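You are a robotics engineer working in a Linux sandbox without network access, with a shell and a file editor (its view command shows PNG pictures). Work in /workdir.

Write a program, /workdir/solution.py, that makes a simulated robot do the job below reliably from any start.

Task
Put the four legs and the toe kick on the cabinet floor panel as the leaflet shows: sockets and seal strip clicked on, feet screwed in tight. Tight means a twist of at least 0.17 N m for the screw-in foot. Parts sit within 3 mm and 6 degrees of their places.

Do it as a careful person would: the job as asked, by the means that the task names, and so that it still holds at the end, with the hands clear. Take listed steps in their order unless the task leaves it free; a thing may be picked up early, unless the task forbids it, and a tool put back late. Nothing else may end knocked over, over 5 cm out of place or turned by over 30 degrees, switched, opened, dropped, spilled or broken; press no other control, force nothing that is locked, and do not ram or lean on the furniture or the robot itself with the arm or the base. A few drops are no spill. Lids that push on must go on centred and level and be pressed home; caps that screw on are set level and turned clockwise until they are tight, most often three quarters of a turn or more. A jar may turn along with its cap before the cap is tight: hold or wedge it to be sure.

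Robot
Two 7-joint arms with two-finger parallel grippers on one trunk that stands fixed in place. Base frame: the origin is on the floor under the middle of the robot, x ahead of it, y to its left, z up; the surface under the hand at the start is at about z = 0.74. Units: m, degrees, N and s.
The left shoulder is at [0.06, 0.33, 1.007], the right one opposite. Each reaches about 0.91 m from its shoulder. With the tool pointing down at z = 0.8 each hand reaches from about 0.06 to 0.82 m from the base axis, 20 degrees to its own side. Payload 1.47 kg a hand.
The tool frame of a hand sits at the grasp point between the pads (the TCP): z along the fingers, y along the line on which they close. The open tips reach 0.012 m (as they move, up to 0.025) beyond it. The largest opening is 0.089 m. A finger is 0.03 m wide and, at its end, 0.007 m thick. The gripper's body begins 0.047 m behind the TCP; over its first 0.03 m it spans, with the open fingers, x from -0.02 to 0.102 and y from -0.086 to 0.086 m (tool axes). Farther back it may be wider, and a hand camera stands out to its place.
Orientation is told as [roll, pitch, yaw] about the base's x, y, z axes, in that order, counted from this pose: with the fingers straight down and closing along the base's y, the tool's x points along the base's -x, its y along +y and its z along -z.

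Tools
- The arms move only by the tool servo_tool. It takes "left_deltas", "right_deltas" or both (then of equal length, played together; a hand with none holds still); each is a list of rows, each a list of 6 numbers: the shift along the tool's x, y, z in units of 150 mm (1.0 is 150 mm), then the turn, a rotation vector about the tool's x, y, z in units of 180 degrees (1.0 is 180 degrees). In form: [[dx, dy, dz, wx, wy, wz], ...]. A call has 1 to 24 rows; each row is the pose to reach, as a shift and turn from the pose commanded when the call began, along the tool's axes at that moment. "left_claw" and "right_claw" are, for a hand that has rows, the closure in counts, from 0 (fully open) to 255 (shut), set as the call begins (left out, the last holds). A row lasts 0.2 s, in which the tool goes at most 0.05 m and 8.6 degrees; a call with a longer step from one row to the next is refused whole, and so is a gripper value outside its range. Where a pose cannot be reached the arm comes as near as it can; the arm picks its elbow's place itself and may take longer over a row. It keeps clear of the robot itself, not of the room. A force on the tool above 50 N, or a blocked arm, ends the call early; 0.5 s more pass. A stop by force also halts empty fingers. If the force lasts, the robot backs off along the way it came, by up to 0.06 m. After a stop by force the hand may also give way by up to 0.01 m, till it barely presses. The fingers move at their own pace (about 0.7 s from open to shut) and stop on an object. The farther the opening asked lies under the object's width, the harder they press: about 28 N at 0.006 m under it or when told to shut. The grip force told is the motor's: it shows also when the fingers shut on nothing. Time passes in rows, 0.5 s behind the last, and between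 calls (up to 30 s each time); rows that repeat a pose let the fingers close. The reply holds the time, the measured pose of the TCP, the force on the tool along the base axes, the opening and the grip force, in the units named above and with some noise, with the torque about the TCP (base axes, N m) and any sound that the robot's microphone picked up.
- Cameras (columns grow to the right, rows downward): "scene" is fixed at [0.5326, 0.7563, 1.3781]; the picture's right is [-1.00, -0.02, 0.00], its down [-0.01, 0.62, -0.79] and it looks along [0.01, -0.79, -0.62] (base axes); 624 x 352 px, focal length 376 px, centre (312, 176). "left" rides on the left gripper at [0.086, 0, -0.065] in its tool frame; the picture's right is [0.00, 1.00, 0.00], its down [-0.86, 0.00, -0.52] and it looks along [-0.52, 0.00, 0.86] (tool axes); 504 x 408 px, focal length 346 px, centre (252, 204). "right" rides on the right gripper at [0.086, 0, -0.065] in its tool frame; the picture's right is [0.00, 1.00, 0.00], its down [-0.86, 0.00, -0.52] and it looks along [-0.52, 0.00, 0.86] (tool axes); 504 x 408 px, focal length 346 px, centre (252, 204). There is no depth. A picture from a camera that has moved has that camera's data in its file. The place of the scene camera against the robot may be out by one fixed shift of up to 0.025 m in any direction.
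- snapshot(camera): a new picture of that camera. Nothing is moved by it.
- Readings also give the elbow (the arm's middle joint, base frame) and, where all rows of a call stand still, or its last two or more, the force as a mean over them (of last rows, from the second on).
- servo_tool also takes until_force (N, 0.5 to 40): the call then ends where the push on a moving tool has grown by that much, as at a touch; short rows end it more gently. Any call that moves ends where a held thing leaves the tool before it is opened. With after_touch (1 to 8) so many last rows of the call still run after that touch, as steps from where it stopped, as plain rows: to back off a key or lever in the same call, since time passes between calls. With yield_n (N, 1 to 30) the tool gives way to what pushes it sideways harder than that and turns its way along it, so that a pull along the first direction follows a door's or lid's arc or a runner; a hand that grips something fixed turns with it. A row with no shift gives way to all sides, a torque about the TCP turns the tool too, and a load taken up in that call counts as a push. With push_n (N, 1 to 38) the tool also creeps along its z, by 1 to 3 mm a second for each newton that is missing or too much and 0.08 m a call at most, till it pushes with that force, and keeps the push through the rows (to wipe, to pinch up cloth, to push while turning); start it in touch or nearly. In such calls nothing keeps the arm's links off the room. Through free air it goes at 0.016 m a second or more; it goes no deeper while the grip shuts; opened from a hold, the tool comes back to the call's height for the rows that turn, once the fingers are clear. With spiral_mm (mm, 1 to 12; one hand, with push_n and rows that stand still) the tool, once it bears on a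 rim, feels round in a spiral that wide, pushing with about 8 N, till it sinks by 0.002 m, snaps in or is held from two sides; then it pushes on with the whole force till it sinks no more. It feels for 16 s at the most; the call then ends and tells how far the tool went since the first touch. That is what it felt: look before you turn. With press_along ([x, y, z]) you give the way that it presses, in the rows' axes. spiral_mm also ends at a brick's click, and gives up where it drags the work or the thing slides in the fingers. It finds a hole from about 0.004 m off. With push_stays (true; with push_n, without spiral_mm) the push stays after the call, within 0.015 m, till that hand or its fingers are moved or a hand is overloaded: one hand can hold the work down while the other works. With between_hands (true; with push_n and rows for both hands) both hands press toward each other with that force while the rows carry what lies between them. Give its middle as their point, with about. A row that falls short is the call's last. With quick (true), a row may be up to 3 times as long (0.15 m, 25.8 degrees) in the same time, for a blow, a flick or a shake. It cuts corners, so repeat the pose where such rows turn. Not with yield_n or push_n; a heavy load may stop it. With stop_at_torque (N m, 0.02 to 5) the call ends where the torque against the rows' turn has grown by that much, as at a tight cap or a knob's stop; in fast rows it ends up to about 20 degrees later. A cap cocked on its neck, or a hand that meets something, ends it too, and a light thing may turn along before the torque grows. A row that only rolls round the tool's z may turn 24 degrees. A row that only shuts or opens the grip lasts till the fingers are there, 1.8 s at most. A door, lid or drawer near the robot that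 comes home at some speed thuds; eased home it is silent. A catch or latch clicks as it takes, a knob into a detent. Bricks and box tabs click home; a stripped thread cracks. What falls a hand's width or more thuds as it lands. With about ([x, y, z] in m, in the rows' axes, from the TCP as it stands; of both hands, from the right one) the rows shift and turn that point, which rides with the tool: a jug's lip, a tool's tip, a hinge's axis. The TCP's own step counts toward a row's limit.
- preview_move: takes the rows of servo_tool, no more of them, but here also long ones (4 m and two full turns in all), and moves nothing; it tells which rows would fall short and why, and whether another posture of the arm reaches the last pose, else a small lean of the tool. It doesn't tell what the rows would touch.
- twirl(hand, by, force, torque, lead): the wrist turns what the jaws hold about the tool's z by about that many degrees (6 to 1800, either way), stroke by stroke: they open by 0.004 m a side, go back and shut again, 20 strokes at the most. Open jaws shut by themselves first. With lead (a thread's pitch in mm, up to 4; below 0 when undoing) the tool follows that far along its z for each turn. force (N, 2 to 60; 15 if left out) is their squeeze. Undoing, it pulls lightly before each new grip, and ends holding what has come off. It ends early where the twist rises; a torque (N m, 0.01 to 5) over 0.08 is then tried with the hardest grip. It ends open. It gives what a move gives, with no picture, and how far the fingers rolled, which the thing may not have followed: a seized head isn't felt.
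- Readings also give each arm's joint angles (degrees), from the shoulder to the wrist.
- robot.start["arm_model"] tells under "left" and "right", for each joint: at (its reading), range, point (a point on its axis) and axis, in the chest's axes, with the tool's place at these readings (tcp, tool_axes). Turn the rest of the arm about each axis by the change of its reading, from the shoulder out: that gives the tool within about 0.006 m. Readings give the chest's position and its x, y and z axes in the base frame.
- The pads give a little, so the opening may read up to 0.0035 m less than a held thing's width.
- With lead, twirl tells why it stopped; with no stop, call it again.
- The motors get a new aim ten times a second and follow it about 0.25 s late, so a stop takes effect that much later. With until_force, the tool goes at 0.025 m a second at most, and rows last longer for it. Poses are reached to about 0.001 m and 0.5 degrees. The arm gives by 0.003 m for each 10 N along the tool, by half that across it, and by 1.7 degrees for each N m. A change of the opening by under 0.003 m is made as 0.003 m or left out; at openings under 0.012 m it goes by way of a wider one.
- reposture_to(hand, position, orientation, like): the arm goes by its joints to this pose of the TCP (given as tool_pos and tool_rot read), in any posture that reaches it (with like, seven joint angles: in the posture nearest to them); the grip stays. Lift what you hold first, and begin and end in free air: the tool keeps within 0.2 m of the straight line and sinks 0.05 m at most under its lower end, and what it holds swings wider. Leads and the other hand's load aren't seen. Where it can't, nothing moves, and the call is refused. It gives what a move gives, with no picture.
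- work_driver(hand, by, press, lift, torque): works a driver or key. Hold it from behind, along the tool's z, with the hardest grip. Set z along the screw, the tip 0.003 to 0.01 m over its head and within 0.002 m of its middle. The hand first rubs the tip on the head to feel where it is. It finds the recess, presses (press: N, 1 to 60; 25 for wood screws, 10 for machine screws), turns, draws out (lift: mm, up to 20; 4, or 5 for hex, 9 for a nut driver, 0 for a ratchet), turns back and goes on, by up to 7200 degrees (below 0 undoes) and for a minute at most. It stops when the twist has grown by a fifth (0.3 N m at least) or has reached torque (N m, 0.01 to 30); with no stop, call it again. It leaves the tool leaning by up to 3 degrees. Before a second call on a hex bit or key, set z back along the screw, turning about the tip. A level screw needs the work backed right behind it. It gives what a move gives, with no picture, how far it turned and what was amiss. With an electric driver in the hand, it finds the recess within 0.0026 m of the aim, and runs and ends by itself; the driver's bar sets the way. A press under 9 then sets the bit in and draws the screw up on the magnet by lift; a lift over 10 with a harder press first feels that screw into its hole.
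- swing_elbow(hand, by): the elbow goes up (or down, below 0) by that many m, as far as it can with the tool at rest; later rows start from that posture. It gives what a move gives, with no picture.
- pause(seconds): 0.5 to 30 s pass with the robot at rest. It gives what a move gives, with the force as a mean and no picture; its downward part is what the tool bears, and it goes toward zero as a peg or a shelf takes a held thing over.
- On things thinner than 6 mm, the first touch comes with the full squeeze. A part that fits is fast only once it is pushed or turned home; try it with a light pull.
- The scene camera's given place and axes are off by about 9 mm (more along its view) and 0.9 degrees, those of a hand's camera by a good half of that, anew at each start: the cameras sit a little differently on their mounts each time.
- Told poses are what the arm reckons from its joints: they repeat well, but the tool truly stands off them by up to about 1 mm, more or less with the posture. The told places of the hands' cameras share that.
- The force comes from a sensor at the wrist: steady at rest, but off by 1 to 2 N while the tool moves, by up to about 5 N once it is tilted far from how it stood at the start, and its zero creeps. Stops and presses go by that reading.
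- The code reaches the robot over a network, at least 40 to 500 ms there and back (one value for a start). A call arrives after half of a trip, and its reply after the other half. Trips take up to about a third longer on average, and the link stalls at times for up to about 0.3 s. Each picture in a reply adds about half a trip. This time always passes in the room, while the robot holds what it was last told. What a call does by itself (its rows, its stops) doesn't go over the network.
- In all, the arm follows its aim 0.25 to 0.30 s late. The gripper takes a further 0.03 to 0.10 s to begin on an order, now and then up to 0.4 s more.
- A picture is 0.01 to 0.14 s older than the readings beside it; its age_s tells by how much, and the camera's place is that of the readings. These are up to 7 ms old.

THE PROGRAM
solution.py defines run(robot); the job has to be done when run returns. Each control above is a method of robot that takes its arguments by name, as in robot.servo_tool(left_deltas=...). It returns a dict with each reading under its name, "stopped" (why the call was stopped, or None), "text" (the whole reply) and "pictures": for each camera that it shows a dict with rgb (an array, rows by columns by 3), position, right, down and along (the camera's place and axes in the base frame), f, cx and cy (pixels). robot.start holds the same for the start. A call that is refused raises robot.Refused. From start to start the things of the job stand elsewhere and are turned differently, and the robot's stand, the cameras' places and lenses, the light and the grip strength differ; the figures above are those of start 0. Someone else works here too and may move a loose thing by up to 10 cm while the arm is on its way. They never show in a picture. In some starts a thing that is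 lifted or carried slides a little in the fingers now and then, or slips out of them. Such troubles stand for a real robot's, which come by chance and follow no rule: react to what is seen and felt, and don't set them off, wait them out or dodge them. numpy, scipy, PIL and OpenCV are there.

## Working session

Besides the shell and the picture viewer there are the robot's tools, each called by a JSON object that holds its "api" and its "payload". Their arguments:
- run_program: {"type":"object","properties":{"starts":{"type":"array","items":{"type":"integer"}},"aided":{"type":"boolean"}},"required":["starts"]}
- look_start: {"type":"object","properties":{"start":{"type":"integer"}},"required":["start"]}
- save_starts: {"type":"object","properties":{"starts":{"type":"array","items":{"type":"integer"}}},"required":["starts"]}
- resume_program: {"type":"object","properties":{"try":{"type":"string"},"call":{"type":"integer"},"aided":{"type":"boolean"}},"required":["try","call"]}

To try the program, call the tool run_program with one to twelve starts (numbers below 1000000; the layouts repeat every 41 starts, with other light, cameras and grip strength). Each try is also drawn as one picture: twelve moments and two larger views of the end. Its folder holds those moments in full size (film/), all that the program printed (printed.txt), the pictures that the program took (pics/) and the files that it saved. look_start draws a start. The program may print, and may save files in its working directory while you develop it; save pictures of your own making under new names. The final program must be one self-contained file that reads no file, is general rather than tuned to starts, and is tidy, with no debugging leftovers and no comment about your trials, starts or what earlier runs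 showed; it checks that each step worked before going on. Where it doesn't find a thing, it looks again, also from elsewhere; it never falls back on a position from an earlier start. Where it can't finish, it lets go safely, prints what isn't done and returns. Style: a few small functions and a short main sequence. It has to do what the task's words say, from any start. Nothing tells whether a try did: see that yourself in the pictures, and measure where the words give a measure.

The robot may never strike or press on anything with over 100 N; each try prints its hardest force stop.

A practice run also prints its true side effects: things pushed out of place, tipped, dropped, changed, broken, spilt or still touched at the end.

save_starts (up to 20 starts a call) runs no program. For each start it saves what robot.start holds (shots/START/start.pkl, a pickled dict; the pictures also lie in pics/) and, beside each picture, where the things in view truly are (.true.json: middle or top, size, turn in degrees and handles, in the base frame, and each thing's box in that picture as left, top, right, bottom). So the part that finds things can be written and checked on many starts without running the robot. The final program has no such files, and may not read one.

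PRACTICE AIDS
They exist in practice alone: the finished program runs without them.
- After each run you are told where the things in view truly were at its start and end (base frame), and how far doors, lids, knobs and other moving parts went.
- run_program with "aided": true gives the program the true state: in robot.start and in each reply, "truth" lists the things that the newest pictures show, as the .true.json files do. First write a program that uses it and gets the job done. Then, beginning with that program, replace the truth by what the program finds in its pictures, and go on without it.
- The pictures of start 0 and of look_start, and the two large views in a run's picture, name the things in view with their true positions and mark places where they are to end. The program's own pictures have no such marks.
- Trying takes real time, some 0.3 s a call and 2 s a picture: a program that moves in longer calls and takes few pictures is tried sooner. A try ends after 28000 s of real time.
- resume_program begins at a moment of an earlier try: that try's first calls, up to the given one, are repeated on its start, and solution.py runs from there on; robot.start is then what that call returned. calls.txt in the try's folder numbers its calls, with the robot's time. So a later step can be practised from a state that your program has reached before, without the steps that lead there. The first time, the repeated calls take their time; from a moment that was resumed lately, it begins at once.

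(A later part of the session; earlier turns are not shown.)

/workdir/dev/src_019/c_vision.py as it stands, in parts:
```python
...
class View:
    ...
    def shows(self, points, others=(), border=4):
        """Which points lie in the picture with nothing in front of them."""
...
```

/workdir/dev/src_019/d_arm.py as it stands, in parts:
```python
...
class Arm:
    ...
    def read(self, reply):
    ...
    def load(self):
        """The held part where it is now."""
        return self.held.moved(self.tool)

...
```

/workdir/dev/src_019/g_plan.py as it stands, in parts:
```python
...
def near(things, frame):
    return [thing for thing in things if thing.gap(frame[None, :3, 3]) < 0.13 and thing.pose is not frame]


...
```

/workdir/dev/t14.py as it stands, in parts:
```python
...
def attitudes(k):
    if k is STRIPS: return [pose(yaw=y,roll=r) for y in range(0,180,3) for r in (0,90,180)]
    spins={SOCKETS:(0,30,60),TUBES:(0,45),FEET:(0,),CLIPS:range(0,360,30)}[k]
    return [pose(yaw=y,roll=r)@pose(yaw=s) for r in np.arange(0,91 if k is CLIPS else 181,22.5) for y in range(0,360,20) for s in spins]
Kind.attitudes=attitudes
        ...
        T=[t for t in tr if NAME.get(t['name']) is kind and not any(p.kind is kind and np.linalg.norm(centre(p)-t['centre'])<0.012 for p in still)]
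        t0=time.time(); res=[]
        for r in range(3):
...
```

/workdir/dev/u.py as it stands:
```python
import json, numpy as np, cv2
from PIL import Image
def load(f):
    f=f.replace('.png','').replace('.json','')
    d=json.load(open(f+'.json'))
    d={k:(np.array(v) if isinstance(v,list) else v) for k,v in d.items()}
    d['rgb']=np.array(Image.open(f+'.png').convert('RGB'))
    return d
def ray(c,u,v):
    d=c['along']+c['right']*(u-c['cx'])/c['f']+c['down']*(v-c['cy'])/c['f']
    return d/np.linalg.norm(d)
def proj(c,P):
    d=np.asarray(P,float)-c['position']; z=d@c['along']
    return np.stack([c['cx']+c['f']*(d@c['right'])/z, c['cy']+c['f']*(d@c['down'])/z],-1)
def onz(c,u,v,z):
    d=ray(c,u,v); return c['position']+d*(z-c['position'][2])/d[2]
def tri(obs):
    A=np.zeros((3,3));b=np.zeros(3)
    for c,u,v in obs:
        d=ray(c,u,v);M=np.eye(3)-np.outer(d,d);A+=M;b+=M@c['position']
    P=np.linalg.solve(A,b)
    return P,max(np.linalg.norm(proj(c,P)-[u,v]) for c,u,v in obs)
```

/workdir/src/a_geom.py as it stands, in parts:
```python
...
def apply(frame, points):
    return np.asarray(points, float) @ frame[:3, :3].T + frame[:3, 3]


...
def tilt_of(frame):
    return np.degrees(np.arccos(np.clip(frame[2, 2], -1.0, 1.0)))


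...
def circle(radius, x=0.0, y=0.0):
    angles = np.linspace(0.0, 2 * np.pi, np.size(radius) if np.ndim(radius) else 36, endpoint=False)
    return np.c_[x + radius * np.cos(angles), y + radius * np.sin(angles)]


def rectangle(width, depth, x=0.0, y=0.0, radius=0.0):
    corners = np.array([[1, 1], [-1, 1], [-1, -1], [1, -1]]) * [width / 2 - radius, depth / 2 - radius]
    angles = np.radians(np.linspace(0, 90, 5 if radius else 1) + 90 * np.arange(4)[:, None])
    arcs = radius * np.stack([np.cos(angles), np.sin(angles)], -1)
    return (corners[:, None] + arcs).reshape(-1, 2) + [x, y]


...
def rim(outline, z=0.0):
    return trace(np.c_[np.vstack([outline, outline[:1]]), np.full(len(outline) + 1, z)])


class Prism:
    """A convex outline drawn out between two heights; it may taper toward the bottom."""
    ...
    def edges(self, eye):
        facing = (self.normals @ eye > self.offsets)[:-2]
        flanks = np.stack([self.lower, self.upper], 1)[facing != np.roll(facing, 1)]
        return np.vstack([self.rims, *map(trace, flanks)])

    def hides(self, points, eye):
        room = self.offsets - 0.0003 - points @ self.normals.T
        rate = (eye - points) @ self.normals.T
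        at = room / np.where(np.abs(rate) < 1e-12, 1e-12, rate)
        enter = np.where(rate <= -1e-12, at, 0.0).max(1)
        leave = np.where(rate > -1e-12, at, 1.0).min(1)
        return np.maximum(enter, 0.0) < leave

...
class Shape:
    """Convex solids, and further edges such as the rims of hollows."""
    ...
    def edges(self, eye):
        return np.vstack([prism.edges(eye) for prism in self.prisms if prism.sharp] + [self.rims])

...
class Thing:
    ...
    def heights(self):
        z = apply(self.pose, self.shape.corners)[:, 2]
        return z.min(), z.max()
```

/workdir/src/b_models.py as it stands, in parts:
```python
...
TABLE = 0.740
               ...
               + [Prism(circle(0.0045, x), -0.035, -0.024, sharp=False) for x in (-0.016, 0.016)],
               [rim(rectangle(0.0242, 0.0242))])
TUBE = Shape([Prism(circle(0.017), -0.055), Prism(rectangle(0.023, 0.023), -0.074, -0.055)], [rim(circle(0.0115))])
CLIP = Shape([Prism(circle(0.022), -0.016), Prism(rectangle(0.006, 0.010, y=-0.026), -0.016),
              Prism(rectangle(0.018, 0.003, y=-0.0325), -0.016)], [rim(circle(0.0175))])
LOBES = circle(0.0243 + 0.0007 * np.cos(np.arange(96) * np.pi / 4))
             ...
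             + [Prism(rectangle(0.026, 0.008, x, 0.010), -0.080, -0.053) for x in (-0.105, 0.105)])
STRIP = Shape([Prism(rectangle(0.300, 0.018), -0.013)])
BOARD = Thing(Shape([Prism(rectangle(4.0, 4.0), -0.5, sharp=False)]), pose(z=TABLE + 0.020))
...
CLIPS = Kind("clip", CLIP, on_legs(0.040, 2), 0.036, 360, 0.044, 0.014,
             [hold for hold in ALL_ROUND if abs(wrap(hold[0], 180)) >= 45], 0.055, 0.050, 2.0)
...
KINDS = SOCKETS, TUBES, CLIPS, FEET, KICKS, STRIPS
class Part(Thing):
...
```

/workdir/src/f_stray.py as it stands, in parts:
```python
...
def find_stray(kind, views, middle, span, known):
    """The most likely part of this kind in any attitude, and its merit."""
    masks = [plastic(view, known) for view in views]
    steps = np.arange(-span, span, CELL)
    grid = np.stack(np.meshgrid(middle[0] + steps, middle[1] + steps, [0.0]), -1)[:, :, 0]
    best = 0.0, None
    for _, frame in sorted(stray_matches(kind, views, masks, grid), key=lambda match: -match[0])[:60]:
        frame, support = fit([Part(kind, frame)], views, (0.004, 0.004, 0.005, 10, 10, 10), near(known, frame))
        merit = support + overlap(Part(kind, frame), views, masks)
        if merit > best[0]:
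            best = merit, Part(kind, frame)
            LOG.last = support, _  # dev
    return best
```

View /workdir/dev/m.png

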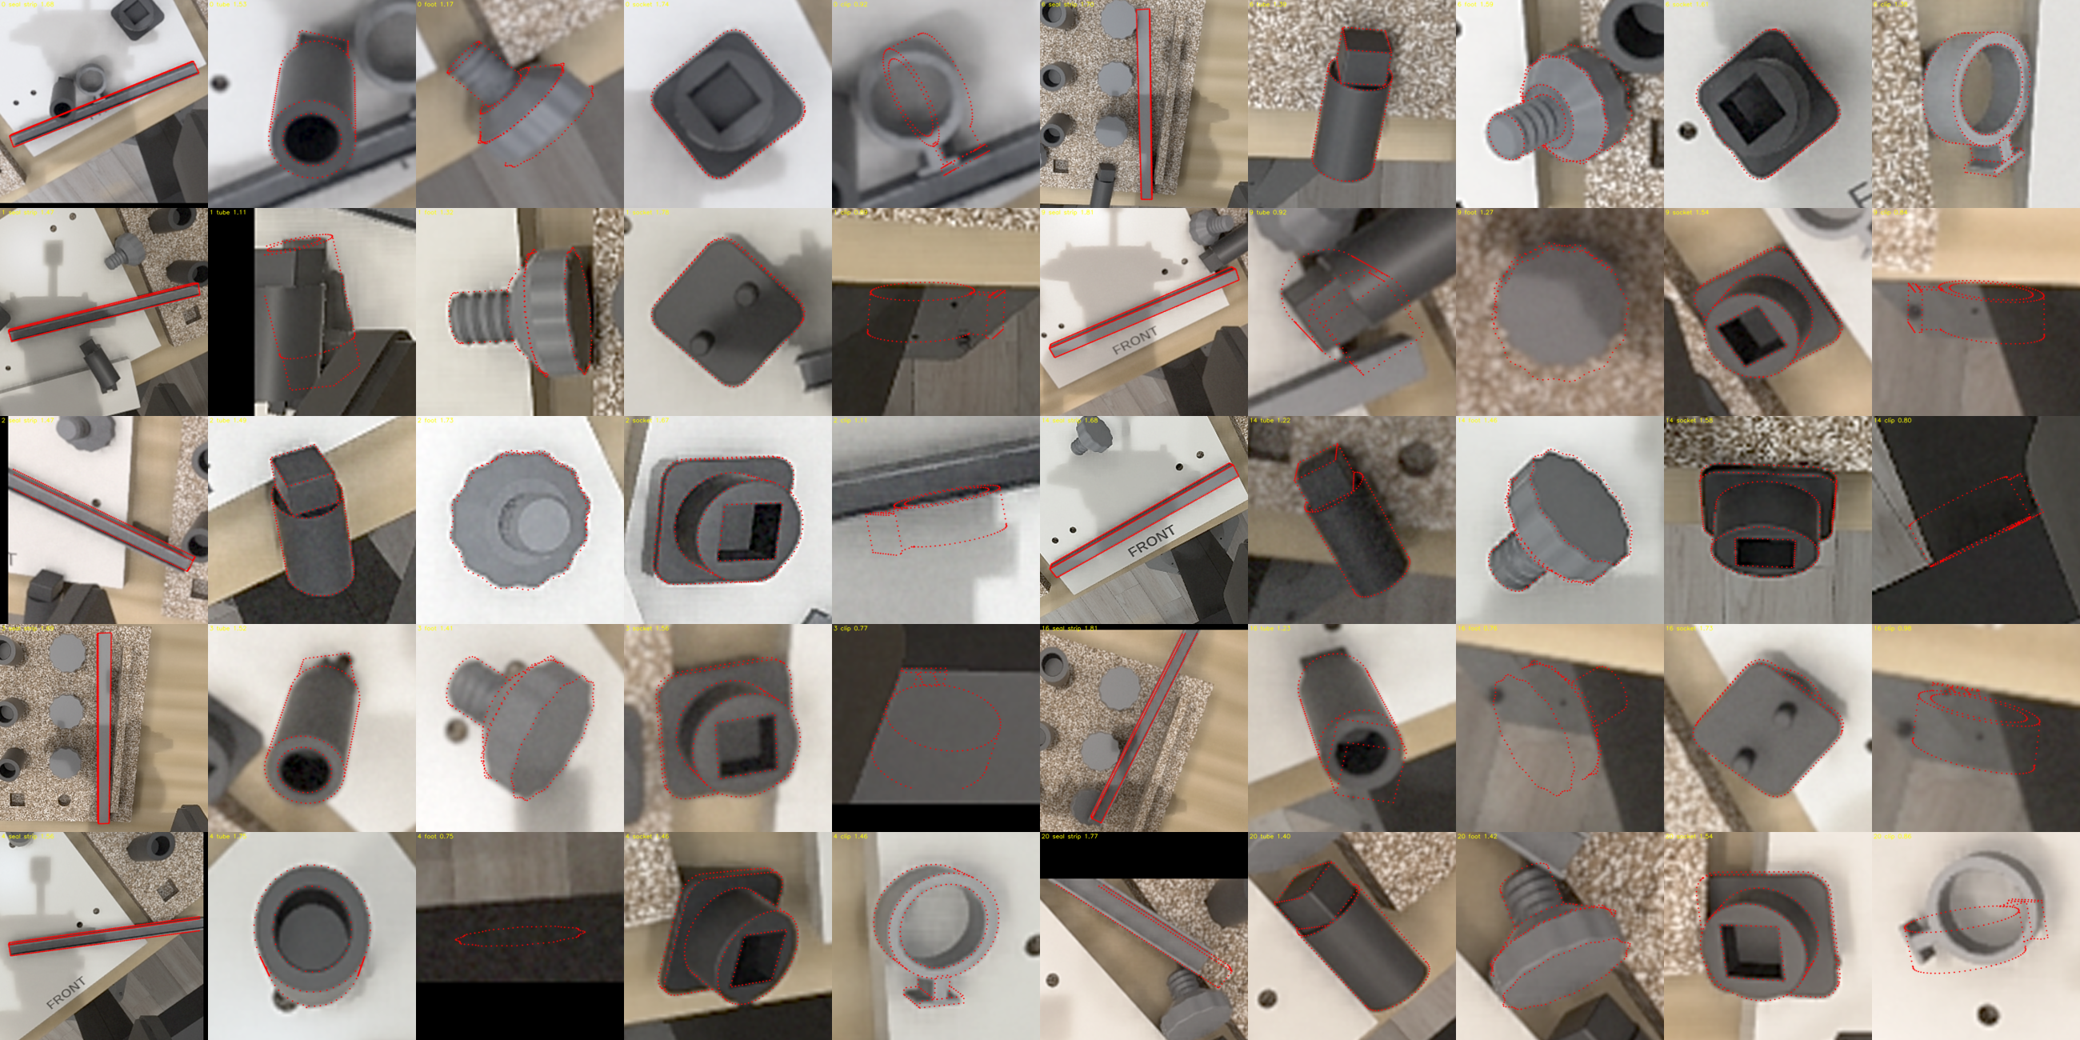

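```bash
cd /workdir; python3 - <<'E'
p='src/b_models.py'; s=open(p).read()
s=s.replace('''               [rim(rectangle(0.0242, 0.0242))])''','''               [rim(rectangle(0.0242, 0.0242))] + [rim(circle(0.004, x), -0.035) for x in (-0.016, 0.016)])''')
s=s.replace('''CLIP = Shape([Prism(circle(0.022), -0.016), Prism(rectangle(0.006, 0.010, y=-0.026), -0.016),
              Prism(rectangle(0.018, 0.003, y=-0.0325), -0.016)], [rim(circle(0.0175))])''','''OUTER, INNER = circle(np.full(12, 0.0222)), circle(np.full(12, 0.018))
RING = [Prism(np.array([OUTER[k - 1], OUTER[k], INNER[k], INNER[k - 1]]), -0.016, sharp=False) for k in range(12)]
CLIP = Shape(RING + [Prism(rectangle(0.006, 0.010, y=-0.026), -0.016), Prism(rectangle(0.018, 0.003, y=-0.0325), -0.016)],
             [rim(circle(radius), z) for radius in (0.0175, 0.022) for z in (0.0, -0.016)])''')
s=s.replace('''STRIP = Shape([Prism(rectangle(0.300, 0.018), -0.013)])''','''STRIP = Shape([Prism(rectangle(0.300, 0.018), -0.013)], [rim(rectangle(0.300, 0.013), -0.013)])''')
open(p,'w').write(s)
p='src/a_geom.py'; s=open(p).read()
s=s.replace("room = self.offsets - 0.0003 - points","room = self.offsets - 0.0003 - points")
open(p,'w').write(s)
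p='src/f_stray.py'; s=open(p).read()
s=s.replace("[:60]:","[:50]:")
s=s.replace("        if merit > best[0]:","        LOG.cands.append((frame, support, merit - support, sum(v.shows(Part(kind, frame).edges(v.eye)[:, :3], [Part(kind, frame)] + near(known, frame)).sum() for v in views), _))  # dev\n        if merit > best[0]:")
open(p,'w').write(s)
p='dev/t14.py'; s=open(p).read()
s=s.replace("ims=[]\n","ims=[];ALL={}\n").replace("t0=time.time(); res=[]","t0=time.time(); res=[]; LOG.cands=[]; ALL[s,kind.name]=(LOG.cands,T)")
s=s.replace("for y in range(0,360,20) for s in spins]","for y in range(0,360,20 if 0<r<180 else 360) for s in spins]").replace("SOCKETS:(0,30,60)","SOCKETS:range(0,180,30)")
s+="\npickle.dump(ALL,open(f'/workdir/dev/c{sys.argv[1]}.pkl','wb'))\n"
open(p,'w').write(s)
E
(OMP_NUM_THREADS=1 python3 dev/t14.py 0 1 2 3 4 > dev/o1.txt 2>&1 &  OMP_NUM_THREADS=1 python3 dev/t14.py 6 9 14 16 20 > dev/o2.txt 2>&1; wait); echo done
```

```text
Still running in the background as job /tmp/bash_jobs.1000/c57a13863eef (pid 7119).
```

```bash
cd /workdir; cat > dev/t15.py <<'E'
exec(open('/workdir/dev/v.py').read())
A={}
for k in (0,6): A.update(pickle.load(open(f'/workdir/dev/c{k}.pkl','rb')))
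K={k.name:k for k in KINDS}
def centre(p): c=p.shape.corners; return apply(p.pose,(c.min(0)+c.max(0))/2)
def ok(kind,f,T):
    p=Part(kind,f); tl=tilt_of(f)
    return any(np.linalg.norm(centre(p)-t['centre'])<0.008 and (abs(tl-t['tilt'])<12 or kind is CLIPS and abs(180-tl-t['tilt'])<12) for t in T)
for name,fn in [('s+o',lambda s,o,n,N:s+o),('sqrt',lambda s,o,n,N:s*(n/N)**.5+o),('lin',lambda s,o,n,N:s*(n/N)+o),('abs.5',lambda s,o,n,N:(s*n)**.5*o*s**.5),('ev',lambda s,o,n,N:(s-0.3)*n*o)]:
    bad=[];good=[];fal=[]
    for (s,kn),(c,T) in A.items():
        if kn=='seal strip': continue
        kind=K[kn]; c=[x for x in c if Part(kind,x[0]).heights()[0]>TABLE-0.005]
        top=max(x[1]+x[2] for x in c); c2=[x for x in c if x[1]+x[2]>top-0.35]
        N=max(x[3] for x in c2); b=max(c2,key=lambda x:fn(x[1],x[2],x[3],N))
        (good if ok(kind,b[0],T) else bad).append((s,kn,round(float(b[1]+b[2]),2),any(ok(kind,x[0],T) for x in c)))
    print(name,len(good),'min',sorted(g[2] for g in good)[:4],bad)
for (s,kn),(c,T) in A.items():
    if kn=='seal strip':
        c=sorted(c,key=lambda x:-x[1]-x[2]); seen=set(); out=[]
        for x in c:
            key=round(tilt_of(x[0])/45)
            if key not in seen: seen.add(key); out.append((round(tilt_of(x[0])),round(float(x[1]),2),round(float(x[2]),2),int(x[3])))
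        print(s,out[:4])
E
python3 dev/t15.py; grep clip dev/o1.txt dev/o2.txt | cut -c12-60,100-200
```

```text
s+o 33 min [1.17, 1.22, 1.25, 1.31] [(0, 'clip', 0.9, False), (1, 'tube', 1.11, False), (2, 'clip', 1.09, False), (4, 'foot', 0.75, False), (14, 'clip', 0.79, False), (16, 'foot', 0.76, False), (16, 'clip', 0.73, False)]
sqrt 33 min [1.17, 1.22, 1.25, 1.31] [(0, 'clip', 0.9, False), (1, 'tube', 1.11, False), (2, 'clip', 1.09, False), (4, 'foot', 0.71, False), (14, 'clip', 0.78, False), (16, 'foot', 0.76, False), (16, 'clip', 0.73, False)]
lin 32 min [1.17, 1.22, 1.24, 1.25] [(0, 'clip', 0.9, False), (1, 'tube', 1.11, False), (2, 'clip', 1.09, False), (4, 'foot', 0.66, False), (9, 'foot', 1.19, True), (14, 'clip', 0.78, False), (16, 'foot', 0.76, False), (16, 'clip', 0.73, False)]
abs.5 33 min [1.07, 1.22, 1.25, 1.31] [(0, 'clip', 0.86, False), (1, 'tube', 1.11, False), (2, 'clip', 1.09, False), (4, 'foot', 0.75, False), (14, 'clip', 0.79, False), (16, 'foot', 0.72, False), (16, 'clip', 0.73, False)]
ev 33 min [1.07, 1.22, 1.25, 1.31] [(0, 'clip', 0.86, False), (1, 'tube', 1.11, False), (2, 'clip', 1.09, False), (4, 'foot', 0.75, False), (14, 'clip', 0.79, False), (16, 'foot', 0.72, False), (16, 'clip', 0.7, False)]
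0 [(23, 0.94, 0.74, 1167), (155, 0.82, 0.73, 1931), (95, 0.78, 0.68, 1156), (165, 0.69, 0.74, 2045)]
1 [(5, 0.79, 0.68, 1371), (166, 0.63, 0.81, 1194), (100, 0.71, 0.72, 941), (114, 0.56, 0.54, 1877)]
2 [(103, 0.79, 0.67, 1070), (5, 0.78, 0.65, 1401), (175, 0.75, 0.64, 2303), (156, 0.55, 0.55, 2094)]
3 [(1, 0.82, 0.87, 1440), (80, 0.74, 0.81, 1921), (168, 0.55, 0.87, 2379), (40, 0.6, 0.46, 1197)]
4 [(3, 0.75, 0.8, 1301), (168, 0.73, 0.78, 2153), (89, 0.66, 0.7, 1416), (66, 0.5, 0.58, 1369)]
6 [(5, 0.8, 0.89, 1396), (174, 0.55, 0.87, 2346), (87, 0.65, 0.75, 2021), (26, 0.58, 0.43, 1409)]
9 [(1, 0.97, 0.84, 1378), (169, 0.66, 0.86, 2280), (99, 0.66, 0.77, 1546)]
14 [(1, 0.97, 0.71, 1440), (171, 0.64, 0.67, 2367), (98, 0.67, 0.57, 1602)]
16 [(94, 0.92, 0.89, 1518), (22, 0.78, 0.79, 1293), (171, 0.73, 0.81, 2128), (25, 0.55, 0.34, 1255)]
20 [(68, 0.94, 0.84, 1549), (26, 0.79, 0.83, 923), (151, 0.76, 0.84, 1651), (17, 0.69, 0.84, 1001)]
0 clip merit 0.90 [0.22 0.63] others [0.889999985.011  0.792] tilt 69 | truth [([0.504, -0.003, 0.766], 0)] 50s
1 clip merit 1.36 [0.66 0.67] others [0.93999999773 0.757] tilt 32 | truth [([0.671, 0.173, 0.757], 150)] 47s
2 clip merit 1.12 [0.58 0.56] others [0.81000000231 0.76 ] tilt 101 | truth [] 48s
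3 clip merit 1.37 [0.71 0.62] others [0.79000002171 0.756] tilt 19 | truth [([0.474, 0.171, 0.757], 20)] 51s
4 clip merit 1.34 [0.75 0.67] others [1.25999999075 0.766] tilt 1 | truth [([0.472, 0.076, 0.766], 0)] 49s
6 clip merit 1.42 [0.66 0.69] others [1.279999971 31 | truth [([0.692, 0.174, 0.756], 30)] 50s
9 clip merit 1.25 [0.73 0.29] others [0.81000000254 0.766] tilt 1 | truth [([0.596, 0.153, 0.766], 0)] 47s
14 clip merit 0.79 [0.36 0.63] others [0.75, 0.70t 67 | truth [] 51s
16 clip merit 0.96 [0.58 0.63] others [0.6999999897 0.752] tilt 65 | truth [([0.59, 0.14, 0.766], 0)] 53s
20 clip merit 1.31 [0.75 0.6 ] others [0.76999998063 0.768] tilt 1 | truth [([0.476, 0.062, 0.766], 0)] 47s
```

```bash
cd /workdir; python3 - <<'E'
import re,glob,numpy as np,collections
np.set_printoptions(precision=2,suppress=True,linewidth=200)
D=collections.defaultdict(list)
for f in glob.glob('runs/019_*/log.txt'):
    scr=False
    for l in open(f):
        if '----- screw' in l: scr=True
        if '=====' in l: scr=False
        m=re.match(r'# (check|loose|held) ([a-z ]+?) (?:in tool .* moved )?\[(.*)\] ([\d.]+)',l)
        if m: D[m[1],m[2]+('T' if scr else '')].append([float(x) for x in m[3].replace('|','').split()]+[float(m[4])])
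        m=re.match(r'# candidate ([a-z ]+?) \[(.*)\] ([-\d.]+) ([\d.]+)',l)
        if m and float(m[3])+float(m[4])>0.92: D['cand',m[1]].append([0]*5+[float(m[3]),float(m[4])])
        m=re.match(r'# panel \[(.*)\] ([\d.]+)',l)
        if m: D['panel',''].append([0]*6+[float(m[2])])
for k in sorted(D):
    a=np.array(D[k]); lat=np.hypot(a[:,0],a[:,1])
    print(k,len(a),'lat',np.percentile(lat,[50,95,100]),'z',np.percentile(a[:,2],[0,5,50,95,100]),'yaw',np.percentile(a[:,5],[0,50,100]),'sup',np.percentile(a[:,6],[0,5,50]))
E
grep -h -A12 "screw left\|screw right" runs/019_start2/log.txt | head -3 | cut -c1-200; grep -h "# top" runs/019_*/log.txt | awk '{print $5}' | sort -n | sed -n '1p;20p;$p'; grep -h "held.*leaves\|left the\|leaves" runs/01*/log.txt | head -3 | cut -c1-400
```

```text
('cand', 'clip') 28 lat [0. 0. 0.] z [0. 0. 0. 0. 0.] yaw [0.55 0.58 0.6 ] sup [0.73 0.74 0.77]
('cand', 'foot') 48 lat [0. 0. 0.] z [0. 0. 0. 0. 0.] yaw [0.49 0.55 0.57] sup [0.42 0.43 0.54]
('cand', 'seal strip') 17 lat [0. 0. 0.] z [0. 0. 0. 0. 0.] yaw [0.43 0.64 0.69] sup [0.49 0.5  0.79]
('cand', 'socket') 54 lat [0. 0. 0.] z [0. 0. 0. 0. 0.] yaw [0.31 0.58 0.65] sup [0.58 0.63 0.83]
('cand', 'toe kick') 14 lat [0. 0. 0.] z [0. 0. 0. 0. 0.] yaw [0.56 0.6  0.67] sup [0.71 0.73 0.79]
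('cand', 'tube') 48 lat [0. 0. 0.] z [0. 0. 0. 0. 0.] yaw [0.68 0.73 0.79] sup [0.82 0.83 0.88]
('check', 'clip') 22 lat [0.36 0.69 0.8 ] z [-0.2 -0.1  0.   0.1  0.1] yaw [-2.2 -1.9  2.4] sup [0.69 0.71 0.74]
('check', 'foot') 44 lat [0.65 1.48 1.77] z [-0.7 -0.5 -0.4 -0.1  0. ] yaw [-0.6  0.   0.4] sup [0.47 0.52 0.66]
('check', 'footT') 44 lat [0.65 1.48 2.1 ] z [-0.6 -0.5 -0.3  0.   0. ] yaw [ 1.1  9.6 10.6] sup [0.45 0.49 0.61]
('check', 'seal strip') 10 lat [0.62 1.28 1.41] z [-0.7 -0.7 -0.2 -0.1 -0.1] yaw [-0.5  -0.05  0.2 ] sup [0.64 0.68 0.82]
('check', 'socket') 46 lat [0.3  0.77 1.1 ] z [-1.1  -0.9  -0.5  -0.12 -0.1 ] yaw [-0.6  0.   0.3] sup [0.68 0.72 0.83]
('check', 'toe kick') 10 lat [0.41 1.46 1.84] z [0.1  0.19 0.5  0.7  0.7 ] yaw [-0.3  0.2  0.5] sup [0.62 0.64 0.77]
('check', 'tube') 44 lat [0.44 1.03 1.3 ] z [-0.6 -0.4 -0.2  0.2  0.2] yaw [-0.7 -0.  75. ] sup [0.61 0.66 0.83]
('held', 'clip') 22 lat [0.61 1.11 1.17] z [-1.6  -1.3  -0.    0.79  1.8 ] yaw [-1.2   1.25  1.7 ] sup [0.5  0.5  0.57]
('held', 'foot') 44 lat [1.81 2.72 3.65] z [-3.2  -2.51 -0.95  0.4   1.5 ] yaw [-3.5 -0.4 29.6] sup [0.48 0.58 0.67]
('held', 'seal strip') 13 lat [0.4  0.96 1.2 ] z [-4.3  -3.76 -1.8  -0.3  -0.3 ] yaw [-0.2  0.   0.5] sup [0.76 0.78 0.86]
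('held', 'socket') 52 lat [0.97 1.77 2.48] z [-2.2  -0.99  0.    1.11  2.7 ] yaw [-0.4  0.2  4. ] sup [0.12 0.54 0.67]
('held', 'toe kick') 11 lat [0.99 2.43 2.93] z [-24.4 -13.1   1.5   6.9  10. ] yaw [-0.6 -0.1  0.2] sup [0.64 0.64 0.71]
('held', 'tube') 45 lat [0.86 1.65 8.5 ] z [-1.3  -0.24  0.8   2.18  2.6 ] yaw [-3.6  0.2 82.7] sup [0.67 0.68 0.76]
('loose', 'clip') 23 lat [0.45 1.41 1.53] z [-0.2  -0.19  0.2   0.4   0.7 ] yaw [-0.7 -0.1  0.3] sup [0.66 0.77 0.79]
('loose', 'foot') 44 lat [1.2  2.55 3.11] z [-0.3 -0.2 -0.1 -0.   0. ] yaw [-1.2 -0.5  1.3] sup [0.37 0.4  0.49]
('loose', 'seal strip') 11 lat [1.02 1.48 1.53] z [-0.5  -0.45 -0.3  -0.05  0.  ] yaw [0.  0.1 0.1] sup [0.63 0.65 0.75]
('loose', 'socket') 48 lat [0.89 1.84 2.21] z [-0.9 -0.7 -0.1  0.5  0.6] yaw [-1.2 -0.1  0.3] sup [0.67 0.68 0.78]
('loose', 'toe kick') 11 lat [0.76 2.18 2.56] z [0.1  0.15 0.3  0.65 0.9 ] yaw [0.1 0.2 0.3] sup [0.57 0.58 0.67]
('loose', 'tube') 44 lat [0.78 2.6  4.52] z [-0.7  -0.39 -0.    0.4   0.7 ] yaw [-0.4  0.  74.8] sup [0.38 0.63 0.79]
('panel', '') 451 lat [0. 0. 0.] z [0. 0. 0. 0. 0.] yaw [0. 0. 0.] sup [0.35 0.65 0.78]
# ----- screw left 0 120
384 servo_tool left_claw=0,left_deltas=24 t=642.5 | [0.4833,-0.0408,0.9738] [0.0,0.0,-130.5] [0.0,-0.6,0.1] [0.09,-0.01,0.0] 0.0888 [43.9,17.7,-3.1,93.2,1.0,69.1,90.1]
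385 servo_tool left_claw=0,left_deltas=5 t=644.4 | [0.4838,-0.0405,0.974] [0.1,0.1,-101.3] [0.0,-0.2,0.0] [0.02,-0.01,0.0] 0.0888 [46.5,17.8,-6.3,93.1,1.9,69.2,118.6]
97.1
101.0
107.0
674 servo_tool right_deltas=17 t=1527.9 | [0.6146,-0.3537,0.9211] [0.1,-0.1,-175.8] [0.6,0.4,0.4] [-0.06,0.11,0.04] 0.0 [3.8,18.7,-7.1,100.7,2.5,60.9,-8.3] >> stops so far: 2, the hardest at 50 N / row 5: the held thing left the tool; cmd=meas
```

```bash
cd /workdir; wc -l src/*.py; cat src/a_geom.py src/b_models.py src/c_vision.py
```

```text
  165 src/a_geom.py
   86 src/b_models.py
  113 src/c_vision.py
  164 src/d_arm.py
   72 src/e_panel.py
   79 src/f_find.py
   74 src/f_stray.py
   63 src/g_plan.py
  130 src/h_job.py
  161 src/i_steps.py
   24 src/z_main.py
 1131 total
"""Assemble the cabinet base: sockets, tubes, clips, feet, toe kick and seal strip.

Each hand calibrates its camera on the holes of the floor panel.  Parts are
found by their outlines and measured by fitting edge models to the pictures,
before the grasp, in the fingers and once more when they are in place.
"""
import itertools
from dataclasses import dataclass

import cv2
import numpy as np
from scipy import ndimage
from scipy.optimize import least_squares
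from scipy.spatial.transform import Rotation

inv = np.linalg.inv


class Trouble(Exception):
    """A step did not work; the message says what was seen or felt."""


# ---------------------------------------------------------------- poses

def pose(x=0.0, y=0.0, z=0.0, yaw=0.0, pitch=0.0, roll=0.0):
    result = np.eye(4)
    result[:3, :3] = Rotation.from_euler("xyz", [roll, pitch, yaw], degrees=True).as_matrix()
    result[:3, 3] = x, y, z
    return result


def twist(shift, turn):
    """The pose made of a shift and a rotation vector."""
    result = pose(*shift)
    result[:3, :3] = Rotation.from_rotvec(turn).as_matrix()
    return result


def apply(frame, points):
    return np.asarray(points, float) @ frame[:3, :3].T + frame[:3, 3]


def turn_of(frame):
    return Rotation.from_matrix(frame[:3, :3]).as_rotvec()


def yaw_of(frame):
    return np.degrees(np.arctan2(frame[1, 0], frame[0, 0]))


def tilt_of(frame):
    return np.degrees(np.arccos(np.clip(frame[2, 2], -1.0, 1.0)))


def distance(a, b):
    return np.linalg.norm(a[:3, 3] - b[:3, 3])


def wrap(angle, period=360.0):
    return (angle + period / 2) % period - period / 2


def unit(vectors):
    return vectors / np.maximum(np.linalg.norm(vectors, axis=-1, keepdims=True), 1e-12)


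DOWN = pose(pitch=180.0)


# ---------------------------------------------------------------- shapes

def circle(radius, x=0.0, y=0.0):
    angles = np.linspace(0.0, 2 * np.pi, np.size(radius) if np.ndim(radius) else 36, endpoint=False)
    return np.c_[x + radius * np.cos(angles), y + radius * np.sin(angles)]


def rectangle(width, depth, x=0.0, y=0.0, radius=0.0):
    corners = np.array([[1, 1], [-1, 1], [-1, -1], [1, -1]]) * [width / 2 - radius, depth / 2 - radius]
    angles = np.radians(np.linspace(0, 90, 5 if radius else 1) + 90 * np.arange(4)[:, None])
    arcs = radius * np.stack([np.cos(angles), np.sin(angles)], -1)
    return (corners[:, None] + arcs).reshape(-1, 2) + [x, y]


def trace(corners, spacing=0.002):
    """Evenly spaced points along a line through the corners, and its direction there."""
    legs = np.diff(corners, axis=0)
    run = np.r_[0.0, np.cumsum(np.linalg.norm(legs, axis=1))]
    count = max(1, round(run[-1] / spacing))
    at = (np.arange(count) + 0.5) * run[-1] / count
    leg = np.searchsorted(run, at) - 1
    directions = unit(legs[leg])
    return np.c_[corners[leg] + directions * (at - run[leg])[:, None], directions]


def rim(outline, z=0.0):
    return trace(np.c_[np.vstack([outline, outline[:1]]), np.full(len(outline) + 1, z)])


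class Prism:
    """A convex outline drawn out between two heights; it may taper toward the bottom."""

    def __init__(self, outline, bottom, top=0.0, sharp=True, taper=1.0):
        self.upper = np.c_[outline, np.full(len(outline), top)]
        self.lower = np.c_[outline * taper, np.full(len(outline), bottom)]
        sides = unit(np.cross(self.lower - self.upper, np.roll(self.upper, -1, axis=0) - self.upper))
        self.normals = np.vstack([sides, [0, 0, 1], [0, 0, -1]])
        self.offsets = np.r_[(sides * self.upper).sum(1), top, -bottom]
        self.corners = np.vstack([self.upper, self.lower])
        self.rims = np.vstack([rim(outline, top), rim(outline * taper, bottom)])
        self.sharp = sharp

    def edges(self, eye):
        facing = (self.normals @ eye > self.offsets)[:-2]
        flanks = np.stack([self.lower, self.upper], 1)[facing != np.roll(facing, 1)]
        return np.vstack([self.rims, *map(trace, flanks)])

    def hides(self, points, eye):
        room = self.offsets - 0.0003 - points @ self.normals.T
        rate = (eye - points) @ self.normals.T
        at = room / np.where(np.abs(rate) < 1e-12, 1e-12, rate)
        enter = np.where(rate <= -1e-12, at, 0.0).max(1)
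        leave = np.where(rate > -1e-12, at, 1.0).min(1)
        return np.maximum(enter, 0.0) < leave

    def gaps(self, points):
        return (points @ self.normals.T - self.offsets).max(1)


class Shape:
    """Convex solids, and further edges such as the rims of hollows."""

    def __init__(self, prisms, rims=()):
        self.prisms, self.rims = prisms, np.vstack([np.zeros((0, 6)), *rims])
        self.corners = np.vstack([prism.corners for prism in prisms])

    def edges(self, eye):
        return np.vstack([prism.edges(eye) for prism in self.prisms if prism.sharp] + [self.rims])

    def gaps(self, points):
        return np.min([prism.gaps(points) for prism in self.prisms], axis=0)


class Thing:
    """A shape at a pose."""

    def __init__(self, shape, frame):
        self.shape, self.pose = shape, frame

    def edges(self, eye):
        edges = self.shape.edges(apply(inv(self.pose), eye))
        return np.c_[apply(self.pose, edges[:, :3]), edges[:, 3:] @ self.pose[:3, :3].T]

    def hides(self, points, eye):
        back = inv(self.pose)
        points, eye = apply(back, points), apply(back, eye)
        return np.any([prism.hides(points, eye) for prism in self.shape.prisms], axis=0)

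    def gap(self, points):
        return self.shape.gaps(apply(inv(self.pose), points)).min()

    def heights(self):
        z = apply(self.pose, self.shape.corners)[:, 2]
        return z.min(), z.max()


# ---------------------------------------------------------------- the parts
# Every part has its origin in the middle of its top face.  The panel's front is toward its -y.

TABLE = 0.740
LEGS = [(x, y) for y in (-0.055, 0.100) for x in (-0.105, 0.105)]
HOLES = np.array([(x + peg, y, 0.0) for x, y in LEGS for peg in (-0.016, 0.016)])
PANEL = Shape([Prism(rectangle(0.305, 0.300), -0.018)], [rim(circle(0.0046, x, y)) for x, y, _ in HOLES])

SOCKET = Shape([Prism(circle(0.022), -0.020), Prism(rectangle(0.056, 0.056, radius=0.009), -0.024, -0.020)]
               + [Prism(circle(0.0045, x), -0.035, -0.024, sharp=False) for x in (-0.016, 0.016)],
               [rim(rectangle(0.0242, 0.0242))] + [rim(circle(0.004, x), -0.035) for x in (-0.016, 0.016)])
TUBE = Shape([Prism(circle(0.017), -0.055), Prism(rectangle(0.023, 0.023), -0.074, -0.055)], [rim(circle(0.0115))])
OUTER, INNER = circle(np.full(12, 0.0222)), circle(np.full(12, 0.018))
RING = [Prism(np.array([OUTER[k - 1], OUTER[k], INNER[k], INNER[k - 1]]), -0.016, sharp=False) for k in range(12)]
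CLIP = Shape(RING + [Prism(rectangle(0.006, 0.010, y=-0.026), -0.016), Prism(rectangle(0.018, 0.003, y=-0.0325), -0.016)],
             [rim(circle(radius), z) for radius in (0.0175, 0.022) for z in (0.0, -0.016)])
LOBES = circle(0.0243 + 0.0007 * np.cos(np.arange(96) * np.pi / 4))
FOOT = Shape([Prism(circle(0.0238), -0.0145, sharp=False), Prism(circle(0.0236), -0.023, -0.0145, taper=0.6),
              Prism(circle(0.0098), -0.045, -0.023)], [rim(LOBES), rim(LOBES, -0.0145)])
KICK = Shape([Prism(rectangle(0.300, 0.012), -0.096)]
             + [Prism(rectangle(0.026, 0.008, x, 0.010), -0.080, -0.053) for x in (-0.105, 0.105)])
STRIP = Shape([Prism(rectangle(0.300, 0.018), -0.013)], [rim(rectangle(0.300, 0.013), -0.013)])
BOARD = Thing(Shape([Prism(rectangle(4.0, 4.0), -0.5, sharp=False)]), pose(z=TABLE + 0.020))


@dataclass(eq=False)
class Kind:
    """A kind of part, and how it is handled.  Lengths in m, angles in degrees."""
    name: str
    shape: Shape
    places: list       # where its tops belong, in the panel's frame
    stored: float      # the height of its top over the table while it is on its board
    symmetry: int      # it fits the same after this turn
    width: float       # between the fingers
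    depth: float       # of the fingertips under its top
    holds: list        # the hand's yaw and its shift along the part's x
    entry: float       # it meets its mate this far above its place
    inside: float      # and is past the chamfer this far above it
    play: float        # it is turned this much each way where it catches
    fits: str = "loose"  # or "snug", or "clicks"
    spins: tuple = (0,)  # turns to try where its outline hardly tells them apart


def on_legs(z, count=4):
    return [pose(x, y, z) for x, y in LEGS[:count]]


ALL_ROUND = [(yaw, 0.0) for yaw in range(0, 360, 15)]
SOCKETS = Kind("socket", SOCKET, on_legs(0.024), 0.044, 180, 0.044, 0.017, ALL_ROUND, 0.011, 0.0075, 2.0, "clicks")
TUBES = Kind("tube", TUBE, on_legs(0.079), 0.079, 90, 0.034, 0.032, ALL_ROUND, 0.019, 0.012, 6.0, "snug",
             (0, 15, 30, 45, 60, 75))
CLIPS = Kind("clip", CLIP, on_legs(0.040, 2), 0.036, 360, 0.044, 0.014,
             [hold for hold in ALL_ROUND if abs(wrap(hold[0], 180)) >= 45], 0.055, 0.050, 2.0)
FEET = Kind("foot", FOOT, on_legs(0.117), 0.051, 30, 0.049, 0.024, ALL_ROUND, 0.008, 0.003, 4.0, spins=(0, 10, 20))
KICKS = Kind("toe kick", KICK, [pose(0.0, -0.0977, 0.096)], 0.104, 360, 0.012, 0.036,
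             [(180, 0.035), (0, -0.035)], 0.024, 0.017, 0.7, "snug")
STRIPS = Kind("seal strip", STRIP, [pose(0.0, -0.0977, 0.100)], 0.041, 180, 0.018, 0.017,
              [(0, 0.0), (180, 0.0)], 0.009, 0.004, 0.7, "clicks")
KINDS = SOCKETS, TUBES, CLIPS, FEET, KICKS, STRIPS


class Part(Thing):
    def __init__(self, kind, frame):
        super().__init__(kind.shape, frame)
        self.kind = kind

    def moved(self, motion):
        return Part(self.kind, motion @ self.pose)


def fingertip(opening):
    """How far the fingertips reach beyond the TCP; the fingers swing on 55 mm links."""
    return np.sqrt(0.055 ** 2 - (opening / 2 - 0.009) ** 2) - 0.030


def fingers(tool, opening):
    """The two fingers as things that get in the camera's way."""
    tip = fingertip(opening)
    pad = np.array([[0.009, tip], [-0.009, tip], [-0.016, tip - 0.025], [-0.016, -0.06],
                    [0.016, -0.06], [0.016, tip - 0.025]])
    shape = Shape([Prism(pad, opening / 2 - 0.0005, opening / 2 + 0.008),
                   Prism(pad - [0.0, 0.012], opening / 2, opening / 2 + 0.013),
                   Prism(pad - [0.0, 0.030], opening / 2, opening / 2 + 0.035)])
    return [Thing(shape, tool @ pose(yaw=yaw, roll=90.0)) for yaw in (0.0, 180.0)]


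# ---------------------------------------------------------------- measuring in pictures

def camera_pose(picture):
    frame = pose(*picture["position"])
    axes = np.column_stack([picture["right"], picture["down"], picture["along"]])
    frame[:3, :3] = Rotation.from_matrix(axes).as_matrix()
    return frame


class View:
    """A picture with the pose of its camera, and the things in the hand that block the view."""

    def __init__(self, picture, mount, blockers=()):
        self.rgb = picture["rgb"].astype(np.float32)
        self.smooth = cv2.GaussianBlur(self.rgb, (0, 0), 0.7)
        self.told = camera_pose(picture)
        self.pose = self.told @ mount
        self.focal = picture["f"]
        self.centre = np.array([picture["cx"], picture["cy"]]) - 0.5
        self.blockers = list(blockers)

    @property
    def eye(self):
        return self.pose[:3, 3]

    def project(self, points):
        local = apply(inv(self.pose), points)
        return self.centre + self.focal * local[..., :2] / np.maximum(local[..., 2:], 1e-3)

    def on_level(self, pixels, z):
        rays = np.c_[(pixels - self.centre) / self.focal, np.ones(len(pixels))] @ self.pose[:3, :3].T
        return self.eye + rays * (z - self.eye[2]) / rays[:, 2:]

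    def shows(self, points, others=(), border=4):
        """Which points lie in the picture with nothing in front of them."""
        pixels = self.project(points)
        seen = ((pixels > border) & (pixels < np.array(self.rgb.shape[1::-1]) - 1 - border)).all(1)
        for thing in (*self.blockers, *others):
            if seen.any():
                seen[seen] = ~thing.hides(points[seen], self.eye)
        return seen


def sample(image, pixels):
    pixels = pixels.astype(np.float32)
    rows = pixels.reshape(len(pixels), -1, 2)
    values = cv2.remap(image, rows[..., 0], rows[..., 1], cv2.INTER_LINEAR, borderMode=cv2.BORDER_REPLICATE)
    return values.reshape(pixels.shape[:-1] + image.shape[2:])


def seek_edges(view, pixels, along, reach):
    """Look across each expected edge: how far off the real one lies (px), and how clear it is (0 to 1)."""
    across = along @ [[0, 1], [-1, 0]]
    steps = np.arange(-reach - 3.0, reach + 3.1, 0.5)
    patch = sample(view.smooth, pixels[:, None, None] + steps[:, None, None] * across[:, None, None]
                   + np.linspace(-4, 4, 5)[:, None] * along[:, None, None])
    profile = patch.mean(2)
    slope = np.linalg.norm(profile[:, 2:] - profile[:, :-2], axis=2)[:, 4:-4]
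    grain = ndimage.uniform_filter1d(np.linalg.norm(patch.std(2), axis=2), 3, axis=1)
    calm_side = np.minimum(grain[:, :-10], grain[:, 10:])
    clarity = slope / (2.0 + calm_side + 0.01 * profile[:, 5:-5].sum(2))
    peaks = (slope[:, 1:-1] >= slope[:, :-2]) & (slope[:, 1:-1] > slope[:, 2:])
    merit = peaks * np.minimum(clarity[:, 1:-1], 4.0) / (1 + (steps[6:-6] / reach) ** 2)
    best, rows = merit.argmax(1) + 1, np.arange(len(pixels))
    before, peak, after = (slope[rows, best + k] for k in (-1, 0, 1))
    offset = steps[best + 5] + np.clip(0.25 * (after - before) / (2 * peak - before - after + 1e-6), -0.25, 0.25)
    return offset, np.clip(clarity[rows, best] - 0.5, 0.0, 1.0) * peaks[rows, best - 1]


def edge_errors(view, edges, pivot, reach):
    """Edge offsets, their clarity, and how they change with a shift and a turn about the pivot."""
    points = edges[:, :3]
    pixels = view.project(points)
    along = unit(view.project(points + 1e-4 * edges[:, 3:]) - pixels)
    offset, clarity = seek_edges(view, pixels, along, reach)
    across = along @ [[0, 1], [-1, 0]]
    by_shift = np.stack([((view.project(points + 1e-5 * axis) - pixels) * across).sum(1) / 1e-5
                         for axis in np.eye(3)], 1)
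    return offset, clarity, np.c_[by_shift, np.cross(points - pivot, by_shift)]


def fit(things, views, slack, others=(), axes=np.eye(3), reaches=(8, 5, 3, 2, 2)):
    """Move the things together till their edges lie on those in the pictures.

    slack is how far they may be off along the axes (m) and about them (degrees).
    Returns the first thing's new pose and the share of the visible edges that was found.
    """
    pivot = things[0].pose[:3, 3]
    both = np.kron(np.eye(2), axes)
    prior = both @ np.diag(np.maximum(np.r_[slack[:3], np.radians(slack[3:])], 1e-6) ** -2.0) @ both.T
    seen = []
    for view in views:
        edges = np.vstack([thing.edges(view.eye) for thing in things])
        edges = edges[view.shows(edges[:, :3], (*things, *others))]
        if len(edges):
            seen.append((view, edges))
    if sum(len(edges) for _, edges in seen) < 20:
        return things[0].pose, 0.0
    change, motion = np.zeros(6), np.eye(4)
    for reach in reaches:
        found = [edge_errors(view, np.c_[apply(motion, edges[:, :3]), edges[:, 3:] @ motion[:3, :3].T],
                             pivot + change[:3], reach) for view, edges in seen]
        offset, clarity, rates = (np.concatenate(column) for column in zip(*found))
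        step = np.zeros(6)
        for spread in reach * np.array([1.0, 0.6, 0.4, 0.3, 0.3]):
            weighted = rates.T * 0.25 * clarity / (1 + ((offset - rates @ step) / spread) ** 2) ** 2
            step = np.linalg.solve(weighted @ rates + prior, weighted @ offset - prior @ change)
        change += step
        motion = twist(pivot + change[:3], change[3:]) @ pose(*-pivot)
    support = np.mean(clarity * (np.abs(offset - rates @ step) < 1.0))
    return motion @ things[0].pose, support
```

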